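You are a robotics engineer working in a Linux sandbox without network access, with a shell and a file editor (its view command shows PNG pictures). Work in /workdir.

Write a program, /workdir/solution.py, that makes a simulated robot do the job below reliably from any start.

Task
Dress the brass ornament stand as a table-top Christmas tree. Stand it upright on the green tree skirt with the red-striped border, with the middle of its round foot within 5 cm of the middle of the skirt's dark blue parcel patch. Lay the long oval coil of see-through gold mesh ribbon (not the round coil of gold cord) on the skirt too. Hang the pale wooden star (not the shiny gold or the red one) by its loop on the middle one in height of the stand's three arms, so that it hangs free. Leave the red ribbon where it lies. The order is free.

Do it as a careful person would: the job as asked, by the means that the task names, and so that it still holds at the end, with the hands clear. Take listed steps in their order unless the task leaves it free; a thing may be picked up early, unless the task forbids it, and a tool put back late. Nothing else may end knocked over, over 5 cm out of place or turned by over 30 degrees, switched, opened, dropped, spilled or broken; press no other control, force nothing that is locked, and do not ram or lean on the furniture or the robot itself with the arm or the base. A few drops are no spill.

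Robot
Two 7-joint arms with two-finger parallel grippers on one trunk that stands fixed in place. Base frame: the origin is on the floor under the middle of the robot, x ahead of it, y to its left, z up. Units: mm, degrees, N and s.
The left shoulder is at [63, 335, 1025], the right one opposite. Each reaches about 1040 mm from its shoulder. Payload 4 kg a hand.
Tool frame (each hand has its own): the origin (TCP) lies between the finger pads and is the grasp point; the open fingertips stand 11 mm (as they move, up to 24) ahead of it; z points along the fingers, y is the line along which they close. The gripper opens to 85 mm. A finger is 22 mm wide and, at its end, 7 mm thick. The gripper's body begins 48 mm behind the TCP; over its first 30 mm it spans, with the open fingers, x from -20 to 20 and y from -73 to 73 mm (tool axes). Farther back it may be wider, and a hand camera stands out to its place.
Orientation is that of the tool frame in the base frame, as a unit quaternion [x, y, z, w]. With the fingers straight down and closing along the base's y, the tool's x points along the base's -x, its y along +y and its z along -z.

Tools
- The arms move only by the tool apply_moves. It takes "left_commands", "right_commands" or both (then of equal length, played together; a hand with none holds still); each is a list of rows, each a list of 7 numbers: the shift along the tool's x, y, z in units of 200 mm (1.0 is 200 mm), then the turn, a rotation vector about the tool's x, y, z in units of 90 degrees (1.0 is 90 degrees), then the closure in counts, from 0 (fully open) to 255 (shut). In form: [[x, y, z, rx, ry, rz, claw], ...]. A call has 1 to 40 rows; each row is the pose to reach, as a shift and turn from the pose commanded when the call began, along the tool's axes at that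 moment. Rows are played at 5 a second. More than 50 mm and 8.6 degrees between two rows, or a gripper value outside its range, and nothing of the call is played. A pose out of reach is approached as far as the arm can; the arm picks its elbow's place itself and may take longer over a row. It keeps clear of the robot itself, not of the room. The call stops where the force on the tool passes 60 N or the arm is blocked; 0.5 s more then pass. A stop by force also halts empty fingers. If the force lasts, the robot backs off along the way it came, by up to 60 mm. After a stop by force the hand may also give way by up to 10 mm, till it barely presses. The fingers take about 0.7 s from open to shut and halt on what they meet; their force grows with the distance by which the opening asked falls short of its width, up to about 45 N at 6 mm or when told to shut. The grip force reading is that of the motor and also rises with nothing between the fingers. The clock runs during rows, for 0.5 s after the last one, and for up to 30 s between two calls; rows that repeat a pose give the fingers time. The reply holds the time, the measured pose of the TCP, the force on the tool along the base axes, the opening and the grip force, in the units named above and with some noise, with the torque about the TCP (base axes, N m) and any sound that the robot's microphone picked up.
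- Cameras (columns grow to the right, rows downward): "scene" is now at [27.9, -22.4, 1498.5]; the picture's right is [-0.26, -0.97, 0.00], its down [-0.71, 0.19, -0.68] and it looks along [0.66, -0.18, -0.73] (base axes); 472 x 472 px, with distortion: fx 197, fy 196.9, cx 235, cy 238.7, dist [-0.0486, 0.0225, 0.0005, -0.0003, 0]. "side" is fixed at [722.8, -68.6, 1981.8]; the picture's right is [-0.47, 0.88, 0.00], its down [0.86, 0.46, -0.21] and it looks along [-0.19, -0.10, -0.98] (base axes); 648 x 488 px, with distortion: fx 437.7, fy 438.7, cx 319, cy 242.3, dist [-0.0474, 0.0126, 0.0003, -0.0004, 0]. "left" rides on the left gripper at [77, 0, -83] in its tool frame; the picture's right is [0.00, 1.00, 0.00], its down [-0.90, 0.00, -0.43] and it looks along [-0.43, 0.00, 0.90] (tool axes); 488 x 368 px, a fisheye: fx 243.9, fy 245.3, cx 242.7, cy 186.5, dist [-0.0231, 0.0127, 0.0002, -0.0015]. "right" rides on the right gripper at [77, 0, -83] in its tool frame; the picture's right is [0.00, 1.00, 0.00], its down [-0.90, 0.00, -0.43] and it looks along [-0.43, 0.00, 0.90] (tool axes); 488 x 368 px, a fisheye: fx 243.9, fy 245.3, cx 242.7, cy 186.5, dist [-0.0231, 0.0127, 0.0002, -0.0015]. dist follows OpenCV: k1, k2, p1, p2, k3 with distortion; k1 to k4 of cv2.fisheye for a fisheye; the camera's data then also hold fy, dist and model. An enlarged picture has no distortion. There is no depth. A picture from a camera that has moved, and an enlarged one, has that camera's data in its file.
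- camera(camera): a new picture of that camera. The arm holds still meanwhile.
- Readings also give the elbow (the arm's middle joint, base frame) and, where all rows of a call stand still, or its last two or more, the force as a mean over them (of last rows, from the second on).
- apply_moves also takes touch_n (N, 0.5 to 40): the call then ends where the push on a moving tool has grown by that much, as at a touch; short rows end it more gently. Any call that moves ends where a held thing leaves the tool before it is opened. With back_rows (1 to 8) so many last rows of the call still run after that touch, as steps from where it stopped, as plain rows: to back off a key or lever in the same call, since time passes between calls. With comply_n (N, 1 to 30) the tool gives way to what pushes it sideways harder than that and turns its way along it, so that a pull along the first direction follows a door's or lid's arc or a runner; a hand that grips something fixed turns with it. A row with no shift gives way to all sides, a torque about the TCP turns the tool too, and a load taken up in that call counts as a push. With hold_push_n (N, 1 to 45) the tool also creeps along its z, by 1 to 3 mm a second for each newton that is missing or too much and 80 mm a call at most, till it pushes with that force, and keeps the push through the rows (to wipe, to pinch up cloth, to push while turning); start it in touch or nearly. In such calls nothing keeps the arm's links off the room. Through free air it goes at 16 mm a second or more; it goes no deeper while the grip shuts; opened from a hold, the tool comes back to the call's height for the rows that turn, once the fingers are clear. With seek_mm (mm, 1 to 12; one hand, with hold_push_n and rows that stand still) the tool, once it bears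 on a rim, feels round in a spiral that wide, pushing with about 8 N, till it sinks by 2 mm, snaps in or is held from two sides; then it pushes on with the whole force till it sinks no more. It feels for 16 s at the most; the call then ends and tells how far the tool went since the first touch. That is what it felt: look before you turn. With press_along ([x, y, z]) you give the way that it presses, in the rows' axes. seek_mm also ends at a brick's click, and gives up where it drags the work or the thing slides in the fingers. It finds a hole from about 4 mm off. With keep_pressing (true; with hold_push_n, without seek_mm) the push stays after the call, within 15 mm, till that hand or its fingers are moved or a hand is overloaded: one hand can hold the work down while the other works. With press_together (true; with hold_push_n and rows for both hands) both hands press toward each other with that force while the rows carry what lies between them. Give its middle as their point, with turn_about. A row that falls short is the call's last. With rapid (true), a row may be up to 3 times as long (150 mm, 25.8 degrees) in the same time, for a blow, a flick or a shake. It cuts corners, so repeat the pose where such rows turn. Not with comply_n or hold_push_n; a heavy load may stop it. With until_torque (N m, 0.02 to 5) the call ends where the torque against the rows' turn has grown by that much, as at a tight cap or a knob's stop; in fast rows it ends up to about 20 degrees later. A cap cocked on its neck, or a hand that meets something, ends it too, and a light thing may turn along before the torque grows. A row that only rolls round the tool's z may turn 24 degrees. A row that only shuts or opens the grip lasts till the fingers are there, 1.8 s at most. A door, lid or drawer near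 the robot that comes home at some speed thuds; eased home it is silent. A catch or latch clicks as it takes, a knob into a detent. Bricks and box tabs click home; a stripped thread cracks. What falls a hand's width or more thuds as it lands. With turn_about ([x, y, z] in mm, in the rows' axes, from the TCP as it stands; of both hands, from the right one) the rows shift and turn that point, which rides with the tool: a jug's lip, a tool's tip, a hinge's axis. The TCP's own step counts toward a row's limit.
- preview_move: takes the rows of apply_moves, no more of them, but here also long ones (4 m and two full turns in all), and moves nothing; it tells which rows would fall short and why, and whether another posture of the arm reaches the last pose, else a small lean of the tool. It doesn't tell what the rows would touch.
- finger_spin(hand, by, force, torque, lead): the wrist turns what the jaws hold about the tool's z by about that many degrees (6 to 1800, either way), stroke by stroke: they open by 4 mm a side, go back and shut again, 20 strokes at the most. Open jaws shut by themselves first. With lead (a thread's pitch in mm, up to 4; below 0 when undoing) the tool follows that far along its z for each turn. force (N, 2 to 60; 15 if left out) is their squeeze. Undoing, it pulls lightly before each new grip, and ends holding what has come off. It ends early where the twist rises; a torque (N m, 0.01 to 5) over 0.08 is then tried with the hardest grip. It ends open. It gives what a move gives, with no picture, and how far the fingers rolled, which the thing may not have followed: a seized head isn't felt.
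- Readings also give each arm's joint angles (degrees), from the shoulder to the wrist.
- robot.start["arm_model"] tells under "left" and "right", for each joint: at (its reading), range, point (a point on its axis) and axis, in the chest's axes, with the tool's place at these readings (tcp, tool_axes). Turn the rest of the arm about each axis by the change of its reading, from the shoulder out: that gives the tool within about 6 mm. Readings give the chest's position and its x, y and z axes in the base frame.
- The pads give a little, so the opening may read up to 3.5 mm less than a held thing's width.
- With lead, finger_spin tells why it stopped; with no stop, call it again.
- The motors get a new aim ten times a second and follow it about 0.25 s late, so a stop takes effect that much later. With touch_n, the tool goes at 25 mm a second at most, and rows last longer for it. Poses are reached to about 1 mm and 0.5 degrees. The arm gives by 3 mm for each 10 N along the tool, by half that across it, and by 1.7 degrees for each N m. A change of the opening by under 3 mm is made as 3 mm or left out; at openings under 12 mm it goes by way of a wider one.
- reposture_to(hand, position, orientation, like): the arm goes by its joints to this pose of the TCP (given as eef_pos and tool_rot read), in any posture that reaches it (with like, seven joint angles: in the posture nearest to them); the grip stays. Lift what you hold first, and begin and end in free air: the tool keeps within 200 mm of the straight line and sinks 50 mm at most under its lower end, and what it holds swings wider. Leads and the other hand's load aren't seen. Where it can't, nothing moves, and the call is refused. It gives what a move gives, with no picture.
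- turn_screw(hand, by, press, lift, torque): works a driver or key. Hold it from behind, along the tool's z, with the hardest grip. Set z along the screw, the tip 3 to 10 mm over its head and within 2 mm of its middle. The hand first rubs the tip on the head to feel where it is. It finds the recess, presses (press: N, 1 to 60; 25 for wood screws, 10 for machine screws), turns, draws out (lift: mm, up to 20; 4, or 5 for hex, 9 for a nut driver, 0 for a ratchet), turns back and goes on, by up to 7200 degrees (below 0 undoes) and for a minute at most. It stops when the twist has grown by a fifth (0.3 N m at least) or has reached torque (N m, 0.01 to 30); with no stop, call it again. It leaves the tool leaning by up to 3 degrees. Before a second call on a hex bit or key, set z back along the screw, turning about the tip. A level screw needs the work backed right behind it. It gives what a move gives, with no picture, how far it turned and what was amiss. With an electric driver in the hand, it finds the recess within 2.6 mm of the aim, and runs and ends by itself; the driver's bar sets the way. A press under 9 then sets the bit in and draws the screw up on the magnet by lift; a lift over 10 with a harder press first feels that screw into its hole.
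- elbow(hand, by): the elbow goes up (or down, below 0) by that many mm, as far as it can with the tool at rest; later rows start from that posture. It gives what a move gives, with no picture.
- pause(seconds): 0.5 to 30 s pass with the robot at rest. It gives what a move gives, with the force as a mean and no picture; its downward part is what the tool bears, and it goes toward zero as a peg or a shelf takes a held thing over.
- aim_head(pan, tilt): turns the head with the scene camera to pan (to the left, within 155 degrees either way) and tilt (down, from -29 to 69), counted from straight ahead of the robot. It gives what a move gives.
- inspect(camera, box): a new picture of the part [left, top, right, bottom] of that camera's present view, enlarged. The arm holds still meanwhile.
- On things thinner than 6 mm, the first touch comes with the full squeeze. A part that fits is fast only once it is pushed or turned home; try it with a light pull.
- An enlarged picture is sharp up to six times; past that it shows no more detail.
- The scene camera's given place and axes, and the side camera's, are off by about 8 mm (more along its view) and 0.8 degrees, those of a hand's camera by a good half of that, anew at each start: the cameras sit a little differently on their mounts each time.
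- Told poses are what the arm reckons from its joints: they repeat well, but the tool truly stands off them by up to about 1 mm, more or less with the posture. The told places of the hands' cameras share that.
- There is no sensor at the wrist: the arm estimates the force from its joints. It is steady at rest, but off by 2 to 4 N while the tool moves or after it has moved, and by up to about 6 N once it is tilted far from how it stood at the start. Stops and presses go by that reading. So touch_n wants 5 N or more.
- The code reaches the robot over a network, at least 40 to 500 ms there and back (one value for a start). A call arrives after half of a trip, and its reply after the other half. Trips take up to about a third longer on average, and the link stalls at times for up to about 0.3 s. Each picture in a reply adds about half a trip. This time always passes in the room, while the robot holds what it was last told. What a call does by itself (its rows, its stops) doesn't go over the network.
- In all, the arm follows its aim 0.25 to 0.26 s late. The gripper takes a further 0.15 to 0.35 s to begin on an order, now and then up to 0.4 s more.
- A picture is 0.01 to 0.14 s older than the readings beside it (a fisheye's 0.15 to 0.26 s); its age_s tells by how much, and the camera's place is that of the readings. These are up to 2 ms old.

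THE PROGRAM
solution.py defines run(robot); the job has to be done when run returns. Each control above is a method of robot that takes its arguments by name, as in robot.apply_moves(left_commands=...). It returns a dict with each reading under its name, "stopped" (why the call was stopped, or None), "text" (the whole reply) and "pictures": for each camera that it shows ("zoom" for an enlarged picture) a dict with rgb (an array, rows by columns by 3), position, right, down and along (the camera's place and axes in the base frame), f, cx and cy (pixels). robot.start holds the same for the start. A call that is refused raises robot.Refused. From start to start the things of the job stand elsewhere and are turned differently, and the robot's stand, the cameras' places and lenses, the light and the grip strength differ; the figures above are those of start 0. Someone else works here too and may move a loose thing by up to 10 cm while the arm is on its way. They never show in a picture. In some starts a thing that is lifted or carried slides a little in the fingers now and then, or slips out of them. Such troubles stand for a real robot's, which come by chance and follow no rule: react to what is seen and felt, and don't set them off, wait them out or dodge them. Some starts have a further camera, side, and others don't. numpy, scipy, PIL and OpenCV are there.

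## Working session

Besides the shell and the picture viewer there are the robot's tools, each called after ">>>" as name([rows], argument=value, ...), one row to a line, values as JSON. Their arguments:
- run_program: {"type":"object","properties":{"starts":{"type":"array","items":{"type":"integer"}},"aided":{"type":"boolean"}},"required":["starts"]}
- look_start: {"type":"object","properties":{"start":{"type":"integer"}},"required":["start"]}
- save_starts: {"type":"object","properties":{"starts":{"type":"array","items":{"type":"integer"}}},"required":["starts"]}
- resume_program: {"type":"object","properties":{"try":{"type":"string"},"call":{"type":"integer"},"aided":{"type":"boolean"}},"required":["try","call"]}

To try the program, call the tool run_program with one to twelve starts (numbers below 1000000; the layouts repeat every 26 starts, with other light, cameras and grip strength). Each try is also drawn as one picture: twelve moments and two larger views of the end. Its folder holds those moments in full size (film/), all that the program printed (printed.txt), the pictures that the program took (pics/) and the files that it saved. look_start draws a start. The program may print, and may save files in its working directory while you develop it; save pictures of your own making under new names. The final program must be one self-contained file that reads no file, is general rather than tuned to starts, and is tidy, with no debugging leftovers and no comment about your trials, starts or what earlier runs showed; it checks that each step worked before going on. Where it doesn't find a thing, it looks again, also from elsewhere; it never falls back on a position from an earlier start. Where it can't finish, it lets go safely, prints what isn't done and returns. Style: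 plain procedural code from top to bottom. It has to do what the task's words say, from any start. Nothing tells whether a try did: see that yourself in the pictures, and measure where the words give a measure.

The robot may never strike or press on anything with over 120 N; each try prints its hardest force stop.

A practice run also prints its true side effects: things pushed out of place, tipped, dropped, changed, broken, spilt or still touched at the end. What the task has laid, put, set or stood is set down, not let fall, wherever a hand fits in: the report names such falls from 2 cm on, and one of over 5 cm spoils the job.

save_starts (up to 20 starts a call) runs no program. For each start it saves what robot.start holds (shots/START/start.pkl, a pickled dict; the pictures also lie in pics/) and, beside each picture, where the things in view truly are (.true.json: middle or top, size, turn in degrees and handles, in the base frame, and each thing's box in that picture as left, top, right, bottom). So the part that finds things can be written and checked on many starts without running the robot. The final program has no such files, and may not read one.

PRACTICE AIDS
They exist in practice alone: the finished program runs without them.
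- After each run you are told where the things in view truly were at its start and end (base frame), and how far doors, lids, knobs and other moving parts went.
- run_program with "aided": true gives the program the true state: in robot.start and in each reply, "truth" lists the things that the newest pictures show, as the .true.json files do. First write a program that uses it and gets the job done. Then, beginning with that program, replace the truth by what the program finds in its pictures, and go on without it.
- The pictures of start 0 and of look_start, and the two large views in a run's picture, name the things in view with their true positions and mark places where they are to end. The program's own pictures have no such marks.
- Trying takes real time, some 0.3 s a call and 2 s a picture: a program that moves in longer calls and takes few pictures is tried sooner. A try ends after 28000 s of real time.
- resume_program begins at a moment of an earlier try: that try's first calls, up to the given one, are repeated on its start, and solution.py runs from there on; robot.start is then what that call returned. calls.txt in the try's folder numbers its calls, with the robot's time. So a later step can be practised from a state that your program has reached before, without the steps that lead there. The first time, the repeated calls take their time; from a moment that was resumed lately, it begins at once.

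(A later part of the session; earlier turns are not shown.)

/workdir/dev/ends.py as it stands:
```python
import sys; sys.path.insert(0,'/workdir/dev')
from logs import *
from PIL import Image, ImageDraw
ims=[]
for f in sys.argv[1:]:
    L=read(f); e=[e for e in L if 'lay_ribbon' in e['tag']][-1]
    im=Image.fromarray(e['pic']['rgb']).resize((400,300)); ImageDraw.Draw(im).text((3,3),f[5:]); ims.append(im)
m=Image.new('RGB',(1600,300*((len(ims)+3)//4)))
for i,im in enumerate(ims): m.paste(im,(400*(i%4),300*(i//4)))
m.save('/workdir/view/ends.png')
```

>>> run_program(starts=[116,117,118,119,120,121,123,124,125,126,128,129], aided=true)

```text
start 116: the program ran to its end; ended at 375 s after 176 calls; force stops 0; side effects: none; picture: runs/030_start116/film.png
truly, at the start (base frame, mm): brass ornament stand middle [569.0, -385.0, 952.0], turned 129.0 degrees; tree skirt middle [726.0, 65.0, 766.0], its own corners [[579.0, -86.0, 771.0], [580.0, -86.0, 776.0], [579.0, -86.0, 762.0], [579.0, -86.0, 767.0]], 26% lying open; gold wired mesh ribbon middle [708.0, 381.0, 792.0], its own corners [[570.0, 375.0, 760.0], [570.0, 375.0, 823.0], [731.0, 442.0, 823.0], [731.0, 442.0, 760.0]], 14% lying open; wooden star ornament middle [430.0, -103.0, 764.0], turned 180.0 degrees; middle arm of the stand top [527.0, -434.0, 1022.0], turned -26.0 degrees
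truly, at the end (base frame, mm): brass ornament stand middle [719.0, 147.0, 962.0], turned 145.0 degrees; tree skirt middle [726.0, 65.0, 766.0], its own corners [[579.0, -86.0, 771.0], [580.0, -86.0, 776.0], [579.0, -86.0, 762.0], [579.0, -86.0, 767.0]], 26% lying open; gold wired mesh ribbon middle [567.0, 92.0, 806.0], its own corners [[639.0, -31.0, 771.0], [639.0, -31.0, 834.0], [494.0, 78.0, 841.0], [490.0, 77.0, 778.0]], 16% lying open; wooden star ornament middle [692.0, 89.0, 978.0], turned -10.0 degrees; middle arm of the stand top [692.0, 88.0, 1032.0], turned -10.0 degrees; gold cord garland middle [514.0, 647.0, 765.0]; red ribbon middle [646.0, 481.0, 762.0], its own corners [[875.0, 512.0, 767.0], [875.0, 449.0, 767.0], [413.0, 449.0, 762.0], [413.0, 512.0, 762.0]], 38% lying open
truly, parts that move: right back drawer slides from 0 (shut) to 320 (open) mm: 0 at the start, 0 to 0 on the way, 0 at the end; middle back drawer slides from 0 (shut) to 320 (open) mm: 0 at the start, 0 to 0 on the way, 0 at the end
cpu 39 s

start 117: the program ran to its end; ended at 425 s after 214 calls; force stops 0; side effects: none; picture: runs/030_start117/film.png
truly, at the start (base frame, mm): brass ornament stand middle [791.0, -424.0, 952.0], turned -66.0 degrees; tree skirt middle [776.0, 15.0, 766.0], its own corners [[629.0, -136.0, 771.0], [630.0, -136.0, 776.0], [629.0, -136.0, 762.0], [629.0, -136.0, 767.0]], 26% lying open; gold wired mesh ribbon middle [758.0, 331.0, 792.0], its own corners [[620.0, 325.0, 760.0], [620.0, 325.0, 823.0], [781.0, 392.0, 823.0], [781.0, 392.0, 760.0]], 14% lying open; wooden star ornament middle [480.0, -153.0, 764.0], turned 180.0 degrees; middle arm of the stand top [843.0, -387.0, 1022.0], turned 139.0 degrees
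truly, at the end (base frame, mm): brass ornament stand middle [775.0, 97.0, 962.0], turned 141.0 degrees; tree skirt middle [776.0, 15.0, 766.0], its own corners [[629.0, -136.0, 771.0], [630.0, -136.0, 776.0], [629.0, -136.0, 762.0], [629.0, -136.0, 767.0]], 26% lying open; gold wired mesh ribbon middle [623.0, 51.0, 805.0], its own corners [[678.0, -78.0, 772.0], [680.0, -77.0, 835.0], [556.0, 46.0, 840.0], [557.0, 47.0, 777.0]], 16% lying open; wooden star ornament middle [745.0, 42.0, 978.0], turned -17.0 degrees; middle arm of the stand top [745.0, 40.0, 1032.0], turned -14.0 degrees; gold cord garland middle [564.0, 597.0, 765.0]; red ribbon middle [696.0, 431.0, 762.0], its own corners [[925.0, 462.0, 767.0], [925.0, 399.0, 767.0], [463.0, 399.0, 762.0], [463.0, 462.0, 762.0]], 38% lying open
truly, parts that move: right back drawer slides from 0 (shut) to 320 (open) mm: 0 at the start, 0 to 0 on the way, 0 at the end; middle back drawer slides from 0 (shut) to 320 (open) mm: 0 at the start, 0 to 0 on the way, 0 at the end
cpu 45 s

start 118: the program ran to its end; ended at 356 s after 191 calls; force stops 0; side effects: none; picture: runs/030_start118/film.png
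truly, at the start (base frame, mm): brass ornament stand middle [557.0, -444.0, 952.0], turned 68.0 degrees; tree skirt middle [676.0, 66.0, 766.0], its own corners [[529.0, -86.0, 771.0], [530.0, -85.0, 776.0], [529.0, -86.0, 762.0], [529.0, -86.0, 767.0]], 26% lying open; gold wired mesh ribbon middle [658.0, 382.0, 792.0], its own corners [[519.0, 375.0, 760.0], [519.0, 375.0, 823.0], [681.0, 442.0, 823.0], [681.0, 442.0, 760.0]], 14% lying open; wooden star ornament middle [380.0, -103.0, 764.0], turned -180.0 degrees; middle arm of the stand top [493.0, -432.0, 1022.0], turned -87.0 degrees
truly, at the end (base frame, mm): brass ornament stand middle [667.0, 147.0, 962.0], turned 146.0 degrees; tree skirt middle [676.0, 66.0, 766.0], its own corners [[529.0, -86.0, 771.0], [530.0, -85.0, 776.0], [529.0, -86.0, 762.0], [529.0, -86.0, 767.0]], 26% lying open; gold wired mesh ribbon middle [523.0, 88.0, 806.0], its own corners [[591.0, -36.0, 771.0], [592.0, -36.0, 834.0], [450.0, 75.0, 841.0], [445.0, 74.0, 778.0]], 16% lying open; wooden star ornament middle [642.0, 84.0, 978.0], turned -11.0 degrees; middle arm of the stand top [642.0, 88.0, 1032.0], turned -9.0 degrees; gold cord garland middle [464.0, 648.0, 765.0]; red ribbon middle [596.0, 481.0, 762.0], its own corners [[825.0, 512.0, 767.0], [825.0, 449.0, 767.0], [363.0, 450.0, 762.0], [363.0, 512.0, 762.0]], 38% lying open; pine cone ornament middle [375.0, 830.0, 810.0], turned -90.0 degrees; pine cone ornament middle [450.0, 830.0, 810.0], turned -90.0 degrees; banded green bauble middle [668.0, 575.0, 798.0], turned -135.0 degrees; silver bell ornament middle [525.0, 830.0, 806.0], turned -90.0 degrees; matte green bauble middle [668.0, 646.0, 798.0], turned -135.0 degrees
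truly, parts that move: right back drawer slides from 0 (shut) to 320 (open) mm: 0 at the start, 0 to 0 on the way, 0 at the end; middle back drawer slides from 0 (shut) to 320 (open) mm: 0 at the start, 0 to 0 on the way, 0 at the end
cpu 43 s

start 119: the program ran to its end; ended at 306 s after 171 calls; force stops 0; side effects: none; picture: runs/030_start119/film.png
truly, at the start (base frame, mm): brass ornament stand middle [617.0, -411.0, 952.0], turned 24.0 degrees; tree skirt middle [676.0, 15.0, 766.0], its own corners [[529.0, -136.0, 771.0], [530.0, -136.0, 776.0], [529.0, -136.0, 762.0], [529.0, -136.0, 767.0]], 26% lying open; gold wired mesh ribbon middle [658.0, 331.0, 792.0], its own corners [[520.0, 325.0, 760.0], [520.0, 325.0, 823.0], [681.0, 392.0, 823.0], [681.0, 392.0, 760.0]], 14% lying open; wooden star ornament middle [380.0, -153.0, 764.0], turned 180.0 degrees; middle arm of the stand top [580.0, -359.0, 1022.0], turned -131.0 degrees
truly, at the end (base frame, mm): brass ornament stand middle [670.0, 106.0, 962.0], turned 142.0 degrees; tree skirt middle [676.0, 15.0, 766.0], its own corners [[529.0, -136.0, 771.0], [530.0, -136.0, 776.0], [529.0, -136.0, 762.0], [529.0, -136.0, 767.0]], 26% lying open; gold wired mesh ribbon middle [517.0, 60.0, 806.0], its own corners [[575.0, -69.0, 771.0], [575.0, -69.0, 834.0], [439.0, 56.0, 841.0], [442.0, 57.0, 778.0]], 16% lying open; wooden star ornament middle [641.0, 49.0, 978.0], turned -13.0 degrees; middle arm of the stand top [641.0, 49.0, 1032.0], turned -13.0 degrees; gold cord garland middle [464.0, 597.0, 765.0]; red ribbon middle [596.0, 431.0, 762.0], its own corners [[825.0, 462.0, 767.0], [825.0, 399.0, 767.0], [363.0, 399.0, 762.0], [363.0, 462.0, 762.0]], 38% lying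 open; pine cone ornament middle [375.0, 780.0, 810.0], turned -90.0 degrees; banded green bauble middle [668.0, 525.0, 798.0], turned -135.0 degrees; matte green bauble middle [668.0, 596.0, 798.0], turned -135.0 degrees; shiny green bauble middle [668.0, 666.0, 798.0], turned -135.0 degrees
truly, parts that move: right back drawer slides from 0 (shut) to 320 (open) mm: 0 at the start, 0 to 0 on the way, 0 at the end; middle back drawer slides from 0 (shut) to 320 (open) mm: 0 at the start, 0 to 0 on the way, 0 at the end
cpu 41 s

start 120: the program ran to its end; ended at 404 s after 211 calls; force stops 0; side effects: none; picture: runs/030_start120/film.png
truly, at the start (base frame, mm): brass ornament stand middle [640.0, -380.0, 952.0], turned -106.0 degrees; tree skirt middle [676.0, 16.0, 766.0], its own corners [[529.0, -136.0, 771.0], [530.0, -135.0, 776.0], [529.0, -136.0, 762.0], [529.0, -136.0, 767.0]], 26% lying open; gold wired mesh ribbon middle [658.0, 332.0, 792.0], its own corners [[519.0, 325.0, 760.0], [519.0, 325.0, 823.0], [681.0, 392.0, 823.0], [681.0, 392.0, 760.0]], 14% lying open; wooden star ornament middle [380.0, -153.0, 764.0], turned -180.0 degrees; middle arm of the stand top [704.0, -385.0, 1022.0], turned 100.0 degrees
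truly, at the end (base frame, mm): brass ornament stand middle [676.0, 102.0, 962.0], turned 145.0 degrees; tree skirt middle [676.0, 16.0, 766.0], its own corners [[529.0, -136.0, 771.0], [530.0, -135.0, 776.0], [529.0, -136.0, 762.0], [529.0, -136.0, 767.0]], 26% lying open; gold wired mesh ribbon middle [533.0, 44.0, 805.0], its own corners [[601.0, -81.0, 771.0], [601.0, -81.0, 834.0], [467.0, 33.0, 840.0], [468.0, 35.0, 777.0]], 15% lying open; wooden star ornament middle [651.0, 52.0, 978.0], turned -10.0 degrees; middle arm of the stand top [650.0, 43.0, 1032.0], turned -10.0 degrees; gold cord garland middle [464.0, 598.0, 765.0]; red ribbon middle [596.0, 431.0, 762.0], its own corners [[825.0, 462.0, 767.0], [825.0, 399.0, 767.0], [363.0, 400.0, 762.0], [363.0, 462.0, 762.0]], 38% lying open; pine cone ornament middle [375.0, 780.0, 810.0], turned -90.0 degrees; pine cone ornament middle [450.0, 780.0, 810.0], turned -90.0 degrees; banded green bauble middle [668.0, 525.0, 798.0], turned -135.0 degrees; matte green bauble middle [668.0, 596.0, 798.0], turned -135.0 degrees; silver bell ornament middle [525.0, 780.0, 806.0], turned -90.0 degrees; shiny green bauble middle [668.0, 666.0, 798.0], turned -135.0 degrees
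truly, parts that move: right back drawer slides from 0 (shut) to 320 (open) mm: 0 at the start, 0 to 0 on the way, 0 at the end; middle back drawer slides from 0 (shut) to 320 (open) mm: 0 at the start, 0 to 0 on the way, 0 at the end
cpu 44 s

start 121: the program ran to its end; ended at 546 s after 283 calls; force stops 0; side effects: none; picture: runs/030_start121/film.png
truly, at the start (base frame, mm): brass ornament stand middle [729.0, -311.0, 952.0], turned -127.0 degrees; tree skirt middle [776.0, 66.0, 766.0], its own corners [[629.0, -86.0, 771.0], [630.0, -85.0, 776.0], [629.0, -86.0, 762.0], [629.0, -86.0, 767.0]], 26% lying open; gold wired mesh ribbon middle [758.0, 382.0, 792.0], its own corners [[619.0, 375.0, 760.0], [619.0, 375.0, 823.0], [781.0, 442.0, 823.0], [781.0, 442.0, 760.0]], 14% lying open; wooden star ornament middle [480.0, -103.0, 764.0], turned -180.0 degrees; middle arm of the stand top [788.0, -339.0, 1022.0], turned 78.0 degrees
truly, at the end (base frame, mm): brass ornament stand middle [774.0, 149.0, 962.0], turned 141.0 degrees; tree skirt middle [776.0, 66.0, 766.0], its own corners [[629.0, -86.0, 771.0], [630.0, -85.0, 776.0], [629.0, -86.0, 762.0], [629.0, -86.0, 767.0]], 26% lying open; gold wired mesh ribbon middle [617.0, 110.0, 806.0], its own corners [[678.0, -19.0, 771.0], [678.0, -19.0, 834.0], [545.0, 108.0, 841.0], [549.0, 111.0, 778.0]], 15% lying open; wooden star ornament middle [744.0, 92.0, 978.0], turned -14.0 degrees; middle arm of the stand top [744.0, 92.0, 1032.0], turned -14.0 degrees; gold cord garland middle [564.0, 648.0, 765.0]; red ribbon middle [696.0, 481.0, 762.0], its own corners [[925.0, 512.0, 767.0], [925.0, 449.0, 767.0], [463.0, 450.0, 762.0], [463.0, 512.0, 762.0]], 38% lying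 open
truly, parts that move: right back drawer slides from 0 (shut) to 320 (open) mm: 0 at the start, 0 to 0 on the way, 0 at the end; middle back drawer slides from 0 (shut) to 320 (open) mm: 0 at the start, 0 to 0 on the way, 0 at the end
cpu 64 s

start 123: the program ran to its end; ended at 322 s after 184 calls; force stops 0; side effects: none; picture: runs/030_start123/film.png
truly, at the start (base frame, mm): brass ornament stand middle [559.0, -397.0, 952.0], turned 34.0 degrees; tree skirt middle [776.0, 65.0, 766.0], its own corners [[629.0, -86.0, 771.0], [630.0, -86.0, 776.0], [629.0, -86.0, 762.0], [629.0, -86.0, 767.0]], 26% lying open; gold wired mesh ribbon middle [758.0, 381.0, 792.0], its own corners [[620.0, 375.0, 760.0], [620.0, 375.0, 823.0], [781.0, 442.0, 823.0], [781.0, 442.0, 760.0]], 14% lying open; wooden star ornament middle [480.0, -103.0, 764.0], turned 180.0 degrees; middle arm of the stand top [514.0, -351.0, 1022.0], turned -121.0 degrees
truly, at the end (base frame, mm): brass ornament stand middle [771.0, 145.0, 962.0], turned 140.0 degrees; tree skirt middle [776.0, 65.0, 766.0], its own corners [[629.0, -86.0, 771.0], [630.0, -86.0, 776.0], [629.0, -86.0, 762.0], [629.0, -86.0, 767.0]], 26% lying open; gold wired mesh ribbon middle [615.0, 109.0, 806.0], its own corners [[674.0, -20.0, 771.0], [675.0, -20.0, 834.0], [536.0, 104.0, 841.0], [537.0, 104.0, 778.0]], 15% lying open; wooden star ornament middle [740.0, 88.0, 978.0], turned -16.0 degrees; middle arm of the stand top [739.0, 88.0, 1032.0], turned -15.0 degrees; gold cord garland middle [564.0, 647.0, 765.0]; red ribbon middle [696.0, 481.0, 762.0], its own corners [[925.0, 512.0, 767.0], [925.0, 449.0, 767.0], [463.0, 449.0, 762.0], [463.0, 512.0, 762.0]], 38%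 lying open
truly, parts that move: right back drawer slides from 0 (shut) to 320 (open) mm: 0 at the start, 0 to 0 on the way, 0 at the end; middle back drawer slides from 0 (shut) to 320 (open) mm: 0 at the start, 0 to 0 on the way, 0 at the end
cpu 42 s

start 124: the program ran to its end; ended at 346 s after 176 calls; force stops 0; side effects: none; picture: runs/030_start124/film.png
truly, at the start (base frame, mm): brass ornament stand middle [798.0, -410.0, 952.0], turned 59.0 degrees; tree skirt middle [776.0, 65.0, 766.0], its own corners [[629.0, -86.0, 771.0], [630.0, -86.0, 776.0], [629.0, -86.0, 762.0], [629.0, -86.0, 767.0]], 26% lying open; gold wired mesh ribbon middle [758.0, 381.0, 792.0], its own corners [[620.0, 375.0, 760.0], [620.0, 375.0, 823.0], [781.0, 442.0, 823.0], [781.0, 442.0, 760.0]], 14% lying open; wooden star ornament middle [480.0, -103.0, 764.0], turned 180.0 degrees; middle arm of the stand top [737.0, -388.0, 1022.0], turned -96.0 degrees
truly, at the end (base frame, mm): brass ornament stand middle [772.0, 148.0, 962.0], turned 139.0 degrees; tree skirt middle [776.0, 65.0, 766.0], its own corners [[629.0, -86.0, 771.0], [630.0, -86.0, 776.0], [629.0, -86.0, 762.0], [629.0, -86.0, 767.0]], 26% lying open; gold wired mesh ribbon middle [628.0, 87.0, 805.0], its own corners [[701.0, -35.0, 771.0], [701.0, -35.0, 834.0], [554.0, 74.0, 841.0], [551.0, 74.0, 778.0]], 16% lying open; wooden star ornament middle [740.0, 93.0, 978.0], turned -16.0 degrees; middle arm of the stand top [740.0, 92.0, 1032.0], turned -16.0 degrees; gold cord garland middle [564.0, 647.0, 765.0]; red ribbon middle [696.0, 481.0, 762.0], its own corners [[925.0, 512.0, 767.0], [925.0, 449.0, 767.0], [463.0, 449.0, 762.0], [463.0, 512.0, 762.0]], 38%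 lying open
truly, parts that move: right back drawer slides from 0 (shut) to 320 (open) mm: 0 at the start, 0 to 0 on the way, 0 at the end; middle back drawer slides from 0 (shut) to 320 (open) mm: 0 at the start, 0 to 0 on the way, 0 at the end
cpu 42 s

start 125: the program ran to its end; ended at 337 s after 183 calls; force stops 0; side effects: none; picture: runs/030_start125/film.png
truly, at the start (base frame, mm): brass ornament stand middle [580.0, -595.0, 952.0], turned 79.0 degrees; tree skirt middle [726.0, -35.0, 766.0], its own corners [[579.0, -186.0, 771.0], [580.0, -186.0, 776.0], [579.0, -186.0, 762.0], [579.0, -186.0, 767.0]], 26% lying open; gold wired mesh ribbon middle [708.0, 281.0, 792.0], its own corners [[570.0, 275.0, 760.0], [570.0, 275.0, 823.0], [731.0, 342.0, 823.0], [731.0, 342.0, 760.0]], 14% lying open; wooden star ornament middle [430.0, -203.0, 764.0], turned 180.0 degrees; middle arm of the stand top [515.0, -596.0, 1022.0], turned -76.0 degrees
truly, at the end (base frame, mm): brass ornament stand middle [722.0, 46.0, 962.0], turned 141.0 degrees; tree skirt middle [726.0, -35.0, 766.0], its own corners [[579.0, -186.0, 771.0], [580.0, -186.0, 776.0], [579.0, -186.0, 762.0], [579.0, -186.0, 767.0]], 26% lying open; gold wired mesh ribbon middle [562.0, 8.0, 806.0], its own corners [[599.0, -125.0, 775.0], [606.0, -123.0, 838.0], [491.0, 4.0, 841.0], [493.0, 5.0, 778.0]], 15% lying open; wooden star ornament middle [693.0, -9.0, 978.0], turned -15.0 degrees; middle arm of the stand top [692.0, -11.0, 1032.0], turned -14.0 degrees; gold cord garland middle [514.0, 547.0, 765.0]; red ribbon middle [646.0, 381.0, 762.0], its own corners [[875.0, 412.0, 767.0], [875.0, 349.0, 767.0], [413.0, 349.0, 762.0], [413.0, 412.0, 762.0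]], 38% lying open; pine cone ornament middle [425.0, 730.0, 810.0], turned -90.0 degrees; pine cone ornament middle [500.0, 730.0, 810.0], turned -90.0 degrees; banded green bauble middle [718.0, 475.0, 798.0], turned -135.0 degrees; matte green bauble middle [718.0, 546.0, 798.0], turned -135.0 degrees; silver bell ornament middle [575.0, 730.0, 806.0], turned -90.0 degrees
truly, parts that move: right back drawer slides from 0 (shut) to 320 (open) mm: 0 at the start, 0 to 0 on the way, 0 at the end; middle back drawer slides from 0 (shut) to 320 (open) mm: 0 at the start, 0 to 0 on the way, 0 at the end
cpu 44 s

start 126: the program ran to its end; ended at 339 s after 173 calls; force stops 0; side effects: none; picture: runs/030_start126/film.png
truly, at the start (base frame, mm): brass ornament stand middle [472.0, -336.0, 952.0], turned 3.0 degrees; tree skirt middle [726.0, 16.0, 766.0], its own corners [[579.0, -136.0, 771.0], [580.0, -135.0, 776.0], [579.0, -136.0, 762.0], [579.0, -136.0, 767.0]], 26% lying open; gold wired mesh ribbon middle [708.0, 332.0, 792.0], its own corners [[569.0, 325.0, 760.0], [569.0, 325.0, 823.0], [731.0, 392.0, 823.0], [731.0, 392.0, 760.0]], 14% lying open; wooden star ornament middle [430.0, -153.0, 764.0], turned -180.0 degrees; middle arm of the stand top [456.0, -273.0, 1022.0], turned -152.0 degrees
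truly, at the end (base frame, mm): brass ornament stand middle [718.0, 97.0, 962.0], turned 143.0 degrees; tree skirt middle [726.0, 16.0, 766.0], its own corners [[579.0, -136.0, 771.0], [580.0, -135.0, 776.0], [579.0, -136.0, 762.0], [579.0, -136.0, 767.0]], 26% lying open; gold wired mesh ribbon middle [560.0, 62.0, 806.0], its own corners [[617.0, -67.0, 772.0], [619.0, -66.0, 835.0], [480.0, 56.0, 841.0], [482.0, 57.0, 778.0]], 16% lying open; wooden star ornament middle [690.0, 39.0, 978.0], turned -12.0 degrees; middle arm of the stand top [690.0, 39.0, 1032.0], turned -12.0 degrees; gold cord garland middle [514.0, 598.0, 765.0]; red ribbon middle [646.0, 431.0, 762.0], its own corners [[875.0, 462.0, 767.0], [875.0, 399.0, 767.0], [413.0, 400.0, 762.0], [413.0, 462.0, 762.0]], 38% lying open
truly, parts that move: right back drawer slides from 0 (shut) to 320 (open) mm: 0 at the start, 0 to 0 on the way, 0 at the end; middle back drawer slides from 0 (shut) to 320 (open) mm: 0 at the start, 0 to 0 on the way, 0 at the end
cpu 51 s

start 128: the program ran to its end; ended at 306 s after 173 calls; force stops 0; side effects: none; picture: runs/030_start128/film.png
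truly, at the start (base frame, mm): brass ornament stand middle [733.0, -443.0, 952.0], turned 159.0 degrees; tree skirt middle [726.0, 15.0, 766.0], its own corners [[579.0, -136.0, 771.0], [580.0, -136.0, 776.0], [579.0, -136.0, 762.0], [579.0, -136.0, 767.0]], 26% lying open; gold wired mesh ribbon middle [708.0, 331.0, 792.0], its own corners [[570.0, 325.0, 760.0], [570.0, 325.0, 823.0], [731.0, 392.0, 823.0], [731.0, 392.0, 760.0]], 14% lying open; wooden star ornament middle [430.0, -153.0, 764.0], turned 180.0 degrees; middle arm of the stand top [721.0, -506.0, 1022.0], turned 4.0 degrees
truly, at the end (base frame, mm): brass ornament stand middle [716.0, 102.0, 962.0], turned 145.0 degrees; tree skirt middle [726.0, 15.0, 766.0], its own corners [[579.0, -136.0, 771.0], [580.0, -136.0, 776.0], [579.0, -136.0, 762.0], [579.0, -136.0, 767.0]], 26% lying open; gold wired mesh ribbon middle [560.0, 63.0, 806.0], its own corners [[619.0, -66.0, 771.0], [620.0, -65.0, 834.0], [476.0, 56.0, 841.0], [478.0, 57.0, 778.0]], 15% lying open; wooden star ornament middle [692.0, 49.0, 979.0], turned -10.0 degrees; middle arm of the stand top [690.0, 43.0, 1032.0], turned -10.0 degrees; gold cord garland middle [514.0, 597.0, 765.0]; red ribbon middle [646.0, 431.0, 762.0], its own corners [[875.0, 462.0, 767.0], [875.0, 399.0, 767.0], [413.0, 399.0, 762.0], [413.0, 462.0, 762.0]], 38% lying open
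truly, parts that move: right back drawer slides from 0 (shut) to 320 (open) mm: 0 at the start, 0 to 0 on the way, 0 at the end; middle back drawer slides from 0 (shut) to 320 (open) mm: 0 at the start, 0 to 0 on the way, 0 at the end
cpu 40 s

start 129: the program ran to its end; ended at 428 s after 214 calls; force stops 0; side effects: none; picture: runs/030_start129/film.png
truly, at the start (base frame, mm): brass ornament stand middle [502.0, -530.0, 952.0], turned 5.0 degrees; tree skirt middle [726.0, 15.0, 766.0], its own corners [[579.0, -136.0, 771.0], [580.0, -136.0, 776.0], [579.0, -136.0, 762.0], [579.0, -136.0, 767.0]], 26% lying open; gold wired mesh ribbon middle [708.0, 331.0, 792.0], its own corners [[570.0, 325.0, 760.0], [570.0, 325.0, 823.0], [731.0, 392.0, 823.0], [731.0, 392.0, 760.0]], 14% lying open; wooden star ornament middle [430.0, -153.0, 764.0], turned 180.0 degrees; middle arm of the stand top [484.0, -468.0, 1022.0], turned -150.0 degrees
truly, at the end (base frame, mm): brass ornament stand middle [723.0, 101.0, 962.0], turned 142.0 degrees; tree skirt middle [726.0, 15.0, 766.0], its own corners [[579.0, -136.0, 771.0], [580.0, -136.0, 776.0], [579.0, -136.0, 762.0], [579.0, -136.0, 767.0]], 26% lying open; gold wired mesh ribbon middle [563.0, 62.0, 806.0], its own corners [[619.0, -67.0, 771.0], [621.0, -67.0, 834.0], [484.0, 57.0, 841.0], [486.0, 58.0, 778.0]], 15% lying open; wooden star ornament middle [693.0, 44.0, 978.0], turned -13.0 degrees; middle arm of the stand top [693.0, 43.0, 1032.0], turned -13.0 degrees; gold cord garland middle [514.0, 597.0, 765.0]; red ribbon middle [646.0, 431.0, 762.0], its own corners [[875.0, 462.0, 767.0], [875.0, 399.0, 767.0], [413.0, 399.0, 762.0], [413.0, 462.0, 762.0]], 38% lying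 open
truly, parts that move: right back drawer slides from 0 (shut) to 320 (open) mm: 0 at the start, 0 to 0 on the way, 0 at the end; middle back drawer slides from 0 (shut) to 320 (open) mm: 0 at the start, 0 to 0 on the way, 0 at the end
cpu 54 s
```

```bash
cd /workdir; python3 dev/rep.py runs/030_* | cut -c1-230; python3 dev/ends.py runs/030_*; grep -v '^   #\|held_stand\|@@\|## TRUE' runs/030_start121/trace.txt | sed -n 7,60p | cut -c1-130
```

```text
== 030_start116 rib 1 stand 1 pick 1 thread 1 put 0 rej 0 stand 0.56 coil 0.68 star 1.04 post 0.64 held_stand 0.64 held_loop 0.41 arms 0.59 hung_star 0.69 check 0.35
== 030_start117 rib 2 stand 2 pick 1 thread 1 put 0 rej 0 stand 0.58 coil 0.63 star 1.04 post 0.53 held_stand 0.30 held_loop 0.47 arms 0.50 hung_star 0.45 check -0.02
== 030_start118 rib 2 stand 1 pick 1 thread 1 put 0 rej 0 stand 0.57 coil 0.82 star 1.02 post 0.66 held_stand 0.36 held_loop 0.40 arms 0.51 hung_star 0.45 check 0.26
== 030_start119 rib 2 stand 1 pick 1 thread 1 put 0 rej 2 stand 0.52 coil 0.50 star 0.93 post 0.58 held_stand 0.54 held_loop 0.33 arms 0.51 hung_star 0.46 check 0.23
   @ find_coil [543.3 107.8 764.9 -29.1] 0.46 REJECTED err
   @ find_coil [543.3 107.8 764.9 -29.1] 0.46 REJECTED err
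== 030_start120 rib 1 stand 2 pick 1 thread 1 put 0 rej 2 stand 0.57 coil 0.51 star 1.01 post 0.62 held_stand 0.40 held_loop 0.37 arms 0.40 hung_star 0.60 check 0.28
   @ find_coil [554.2  85.1 769.4 -29.1] 0.44 REJECTED err
   @ find_coil [556.7  85.1 769.4 -29.1] 0.44 REJECTED err
== 030_start121 rib 2 stand 6 pick 2 thread 1 put 1 rej 0 stand 0.59 coil 0.72 star 0.97 post 0.51 held_stand 0.41 held_loop 0.41 arms 0.55 hung_star 0.59 check 0.22
    STOP 94 apply_ [755, 158, 863] [-2.6, 1.4, -5.5] stopped in row 5 (right hand): the arm was blocked; the commanded pose is now the measured one 
    STOP 110 apply_ [750, 158, 862] [-2.7, 1.4, -6.4] stopped in row 5 (right hand): the arm was blocked; the commanded pose is now the measured one 
    STOP 126 apply_ [746, 152, 863] [-3.0, 1.2, -5.1] stopped in row 5 (right hand): the arm was blocked; the commanded pose is now the measured one 
    STOP 142 apply_ [740, 148, 863] [-2.6, 0.4, -6.4] stopped in row 5 (right hand): the arm was blocked; the commanded pose is now the measured one 
== 030_start123 rib 2 stand 1 pick 1 thread 1 put 0 rej 1 stand 0.48 coil 0.74 star 0.91 post 0.50 held_stand 0.42 held_loop 0.34 arms 0.43 hung_star 0.64 check 0.27
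   @ find_hung_star [-8.9 -3.7 63.   0.6] 0.37 REJECTED err
== 030_start124 rib 2 stand 1 pick 1 thread 1 put 0 rej 0 stand 0.55 coil 0.53 star 1.11 post 0.66 held_stand 0.43 held_loop 0.50 arms 0.61 hung_star 0.54 check 0.19
== 030_start125 rib 2 stand 1 pick 1 thread 1 put 0 rej 2 stand 0.61 coil 0.49 star 1.01 post 0.87 held_stand 0.29 held_loop 0.52 arms 0.58 hung_star 0.51 check 0.24
   @ find_coil [565.3  28.1 773.4 -61.9] 0.38 REJECTED err
   @ find_coil [567.8  30.6 773.4 -60. ] 0.37 REJECTED err
== 030_start126 rib 2 stand 1 pick 1 thread 1 put 0 rej 0 stand 0.47 coil 0.70 star 0.91 post 0.59 held_stand 0.44 held_loop 0.37 arms 0.44 hung_star 0.46 check 0.26
== 030_start128 rib 1 stand 1 pick 1 thread 1 put 0 rej 1 stand 0.58 coil 0.70 star 1.15 post 0.61 held_stand 0.35 held_loop 0.41 arms 0.58 hung_star 0.75 check 0.37
   @ find_hung_star [-4.2 -6.3 57.  -4.5] 0.42 REJECTED err
== 030_start129 rib 2 stand 1 pick 2 thread 1 put 0 rej 2 stand 0.57 coil 0.71 star 0.88 post 0.74 held_stand 0.27 held_loop 0.43 arms 0.51 hung_star 0.55 check 0.19
    STOP 121 apply_ [427, -133, 872] [-0.6, -0.7, -2.0] stopped in row 11 (right hand): the held thing left the tool; the commanded pose is now the measured one 
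    OPENING 122 t 206 repost r [613, -214, 878] 63.7 -> 0.0
   @ find_star [ 650.6 -210.8  761.8  344.7    0.     0. ] 0.25 REJECTED err [212.  -76.7   1.8  78.7]
   @ find_star [ 564.3 -137.6  765.6  337.7   -8.8  -38.4] 0.26 REJECTED err [125.7  -3.5   5.6  71.7]
  > place_stand False 
  > locate right stand 
    @ find_stand [ 724.4 -328.2  758.1  349.6] 0.61 ok err [ 5.9 -3.2 -1.9  1.6]
  < locate True t59
  > carry_stand 
    @ find_post [ 718.2 -326.8  766.   349.6] 0.78 ok err [-0.2 -1.8  6.   1.6]
    @ find_post [ 719.  -325.9  764.1  349.6] 0.62 ok err [ 0.5 -0.9  4.1  1.6]
  < carry_stand None t124
  > locate right stand 
    @ find_stand [762.  163.5 773.  281.9] 0.66 ok err [ 2.1  2.9  3.  -1.1]
  < locate True t134
  > carry_stand 
    @ find_post [759.6 157.8 775.8 281.9] 0.79 ok err [-0.3 -2.8  5.8 -1.1]
    @ find_post [759.9 159.5 775.7 281.9] 0.65 ok err [-0.  -1.1  5.7 -1.1]
  < carry_stand None t162
  > locate right stand 
    @ find_stand [756.3 159.9 775.1 281.6] 0.63 ok err [ 0.4  1.2  6.1 -1.4]
  < locate True t166
  > carry_stand 
    @ find_post [753.9 154.9 777.  281.6] 0.75 ok err [-1.9 -3.8  8.  -1.4]
    @ find_post [754.4 158.6 774.7 281.6] 0.51 ok err [-1.5 -0.   5.7 -1.4]
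  < carry_stand None t194
  > locate right stand 
    @ find_stand [750.5 158.2 772.8 282.4] 0.61 ok err [ 2.6  3.6  2.8 -0.6]
  < locate True t198
  > carry_stand 
    @ find_post [748.2 151.  776.6 282.4] 0.78 ok err [ 0.3 -3.6  6.6 -0.6]
    @ find_post [749.4 153.5 775.4 282.4] 0.67 ok err [ 1.5 -1.1  5.4 -0.6]
  < carry_stand None t224
  > locate right stand 
    @ find_stand [746.5 154.  773.1 282.1] 0.63 ok err [ 2.6  3.4  3.1 -0.9]
  < locate True t228
  > carry_stand 
    @ find_post [743.9 147.5 776.6 282.1] 0.80 ok err [-0.  -3.1  6.6 -0.9]
    @ find_post [745.2 149.6 775.4 282.1] 0.63 ok err [ 1.3 -1.   5.4 -0.9]
  < carry_stand None t255
  > locate right stand 
    @ find_stand [741.2 149.1 773.2 281.5] 0.68 ok err [ 2.3  3.4  3.2 -1.5]
  < locate True t259
  < place_stand True t259
  > hang_star 
  > locate right star 
    @ find_star [479.6 -79.6 762.7 270.    0.    0. ] 1.14 ok err [-0.4  0.4  2.7  0. ]
    @ find_star [479.8 -79.8 763.5 270.    0.    0. ] 1.20 ok err [-0.2  0.2  3.5  0. ]
  < locate True t263
  > pick_star [] 
    @ find_star [479.7 -82.2 760.8 270.2   0.    0. ] 1.13 ok err [-0.3 -2.2  0.8  0.2]
    @ find_star [480.1 -82.  759.9 269.8   0.    0. ] 1.04 ok err [ 0.1 -2.  -0.1 -0.2]
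  < pick_star (18.0, 90.0) t297
  > thread_star True 
  < thread_star False t297
  > put_star_down (18.0, 90.0) 
  < put_star_down None t313
  > place_stand 
```

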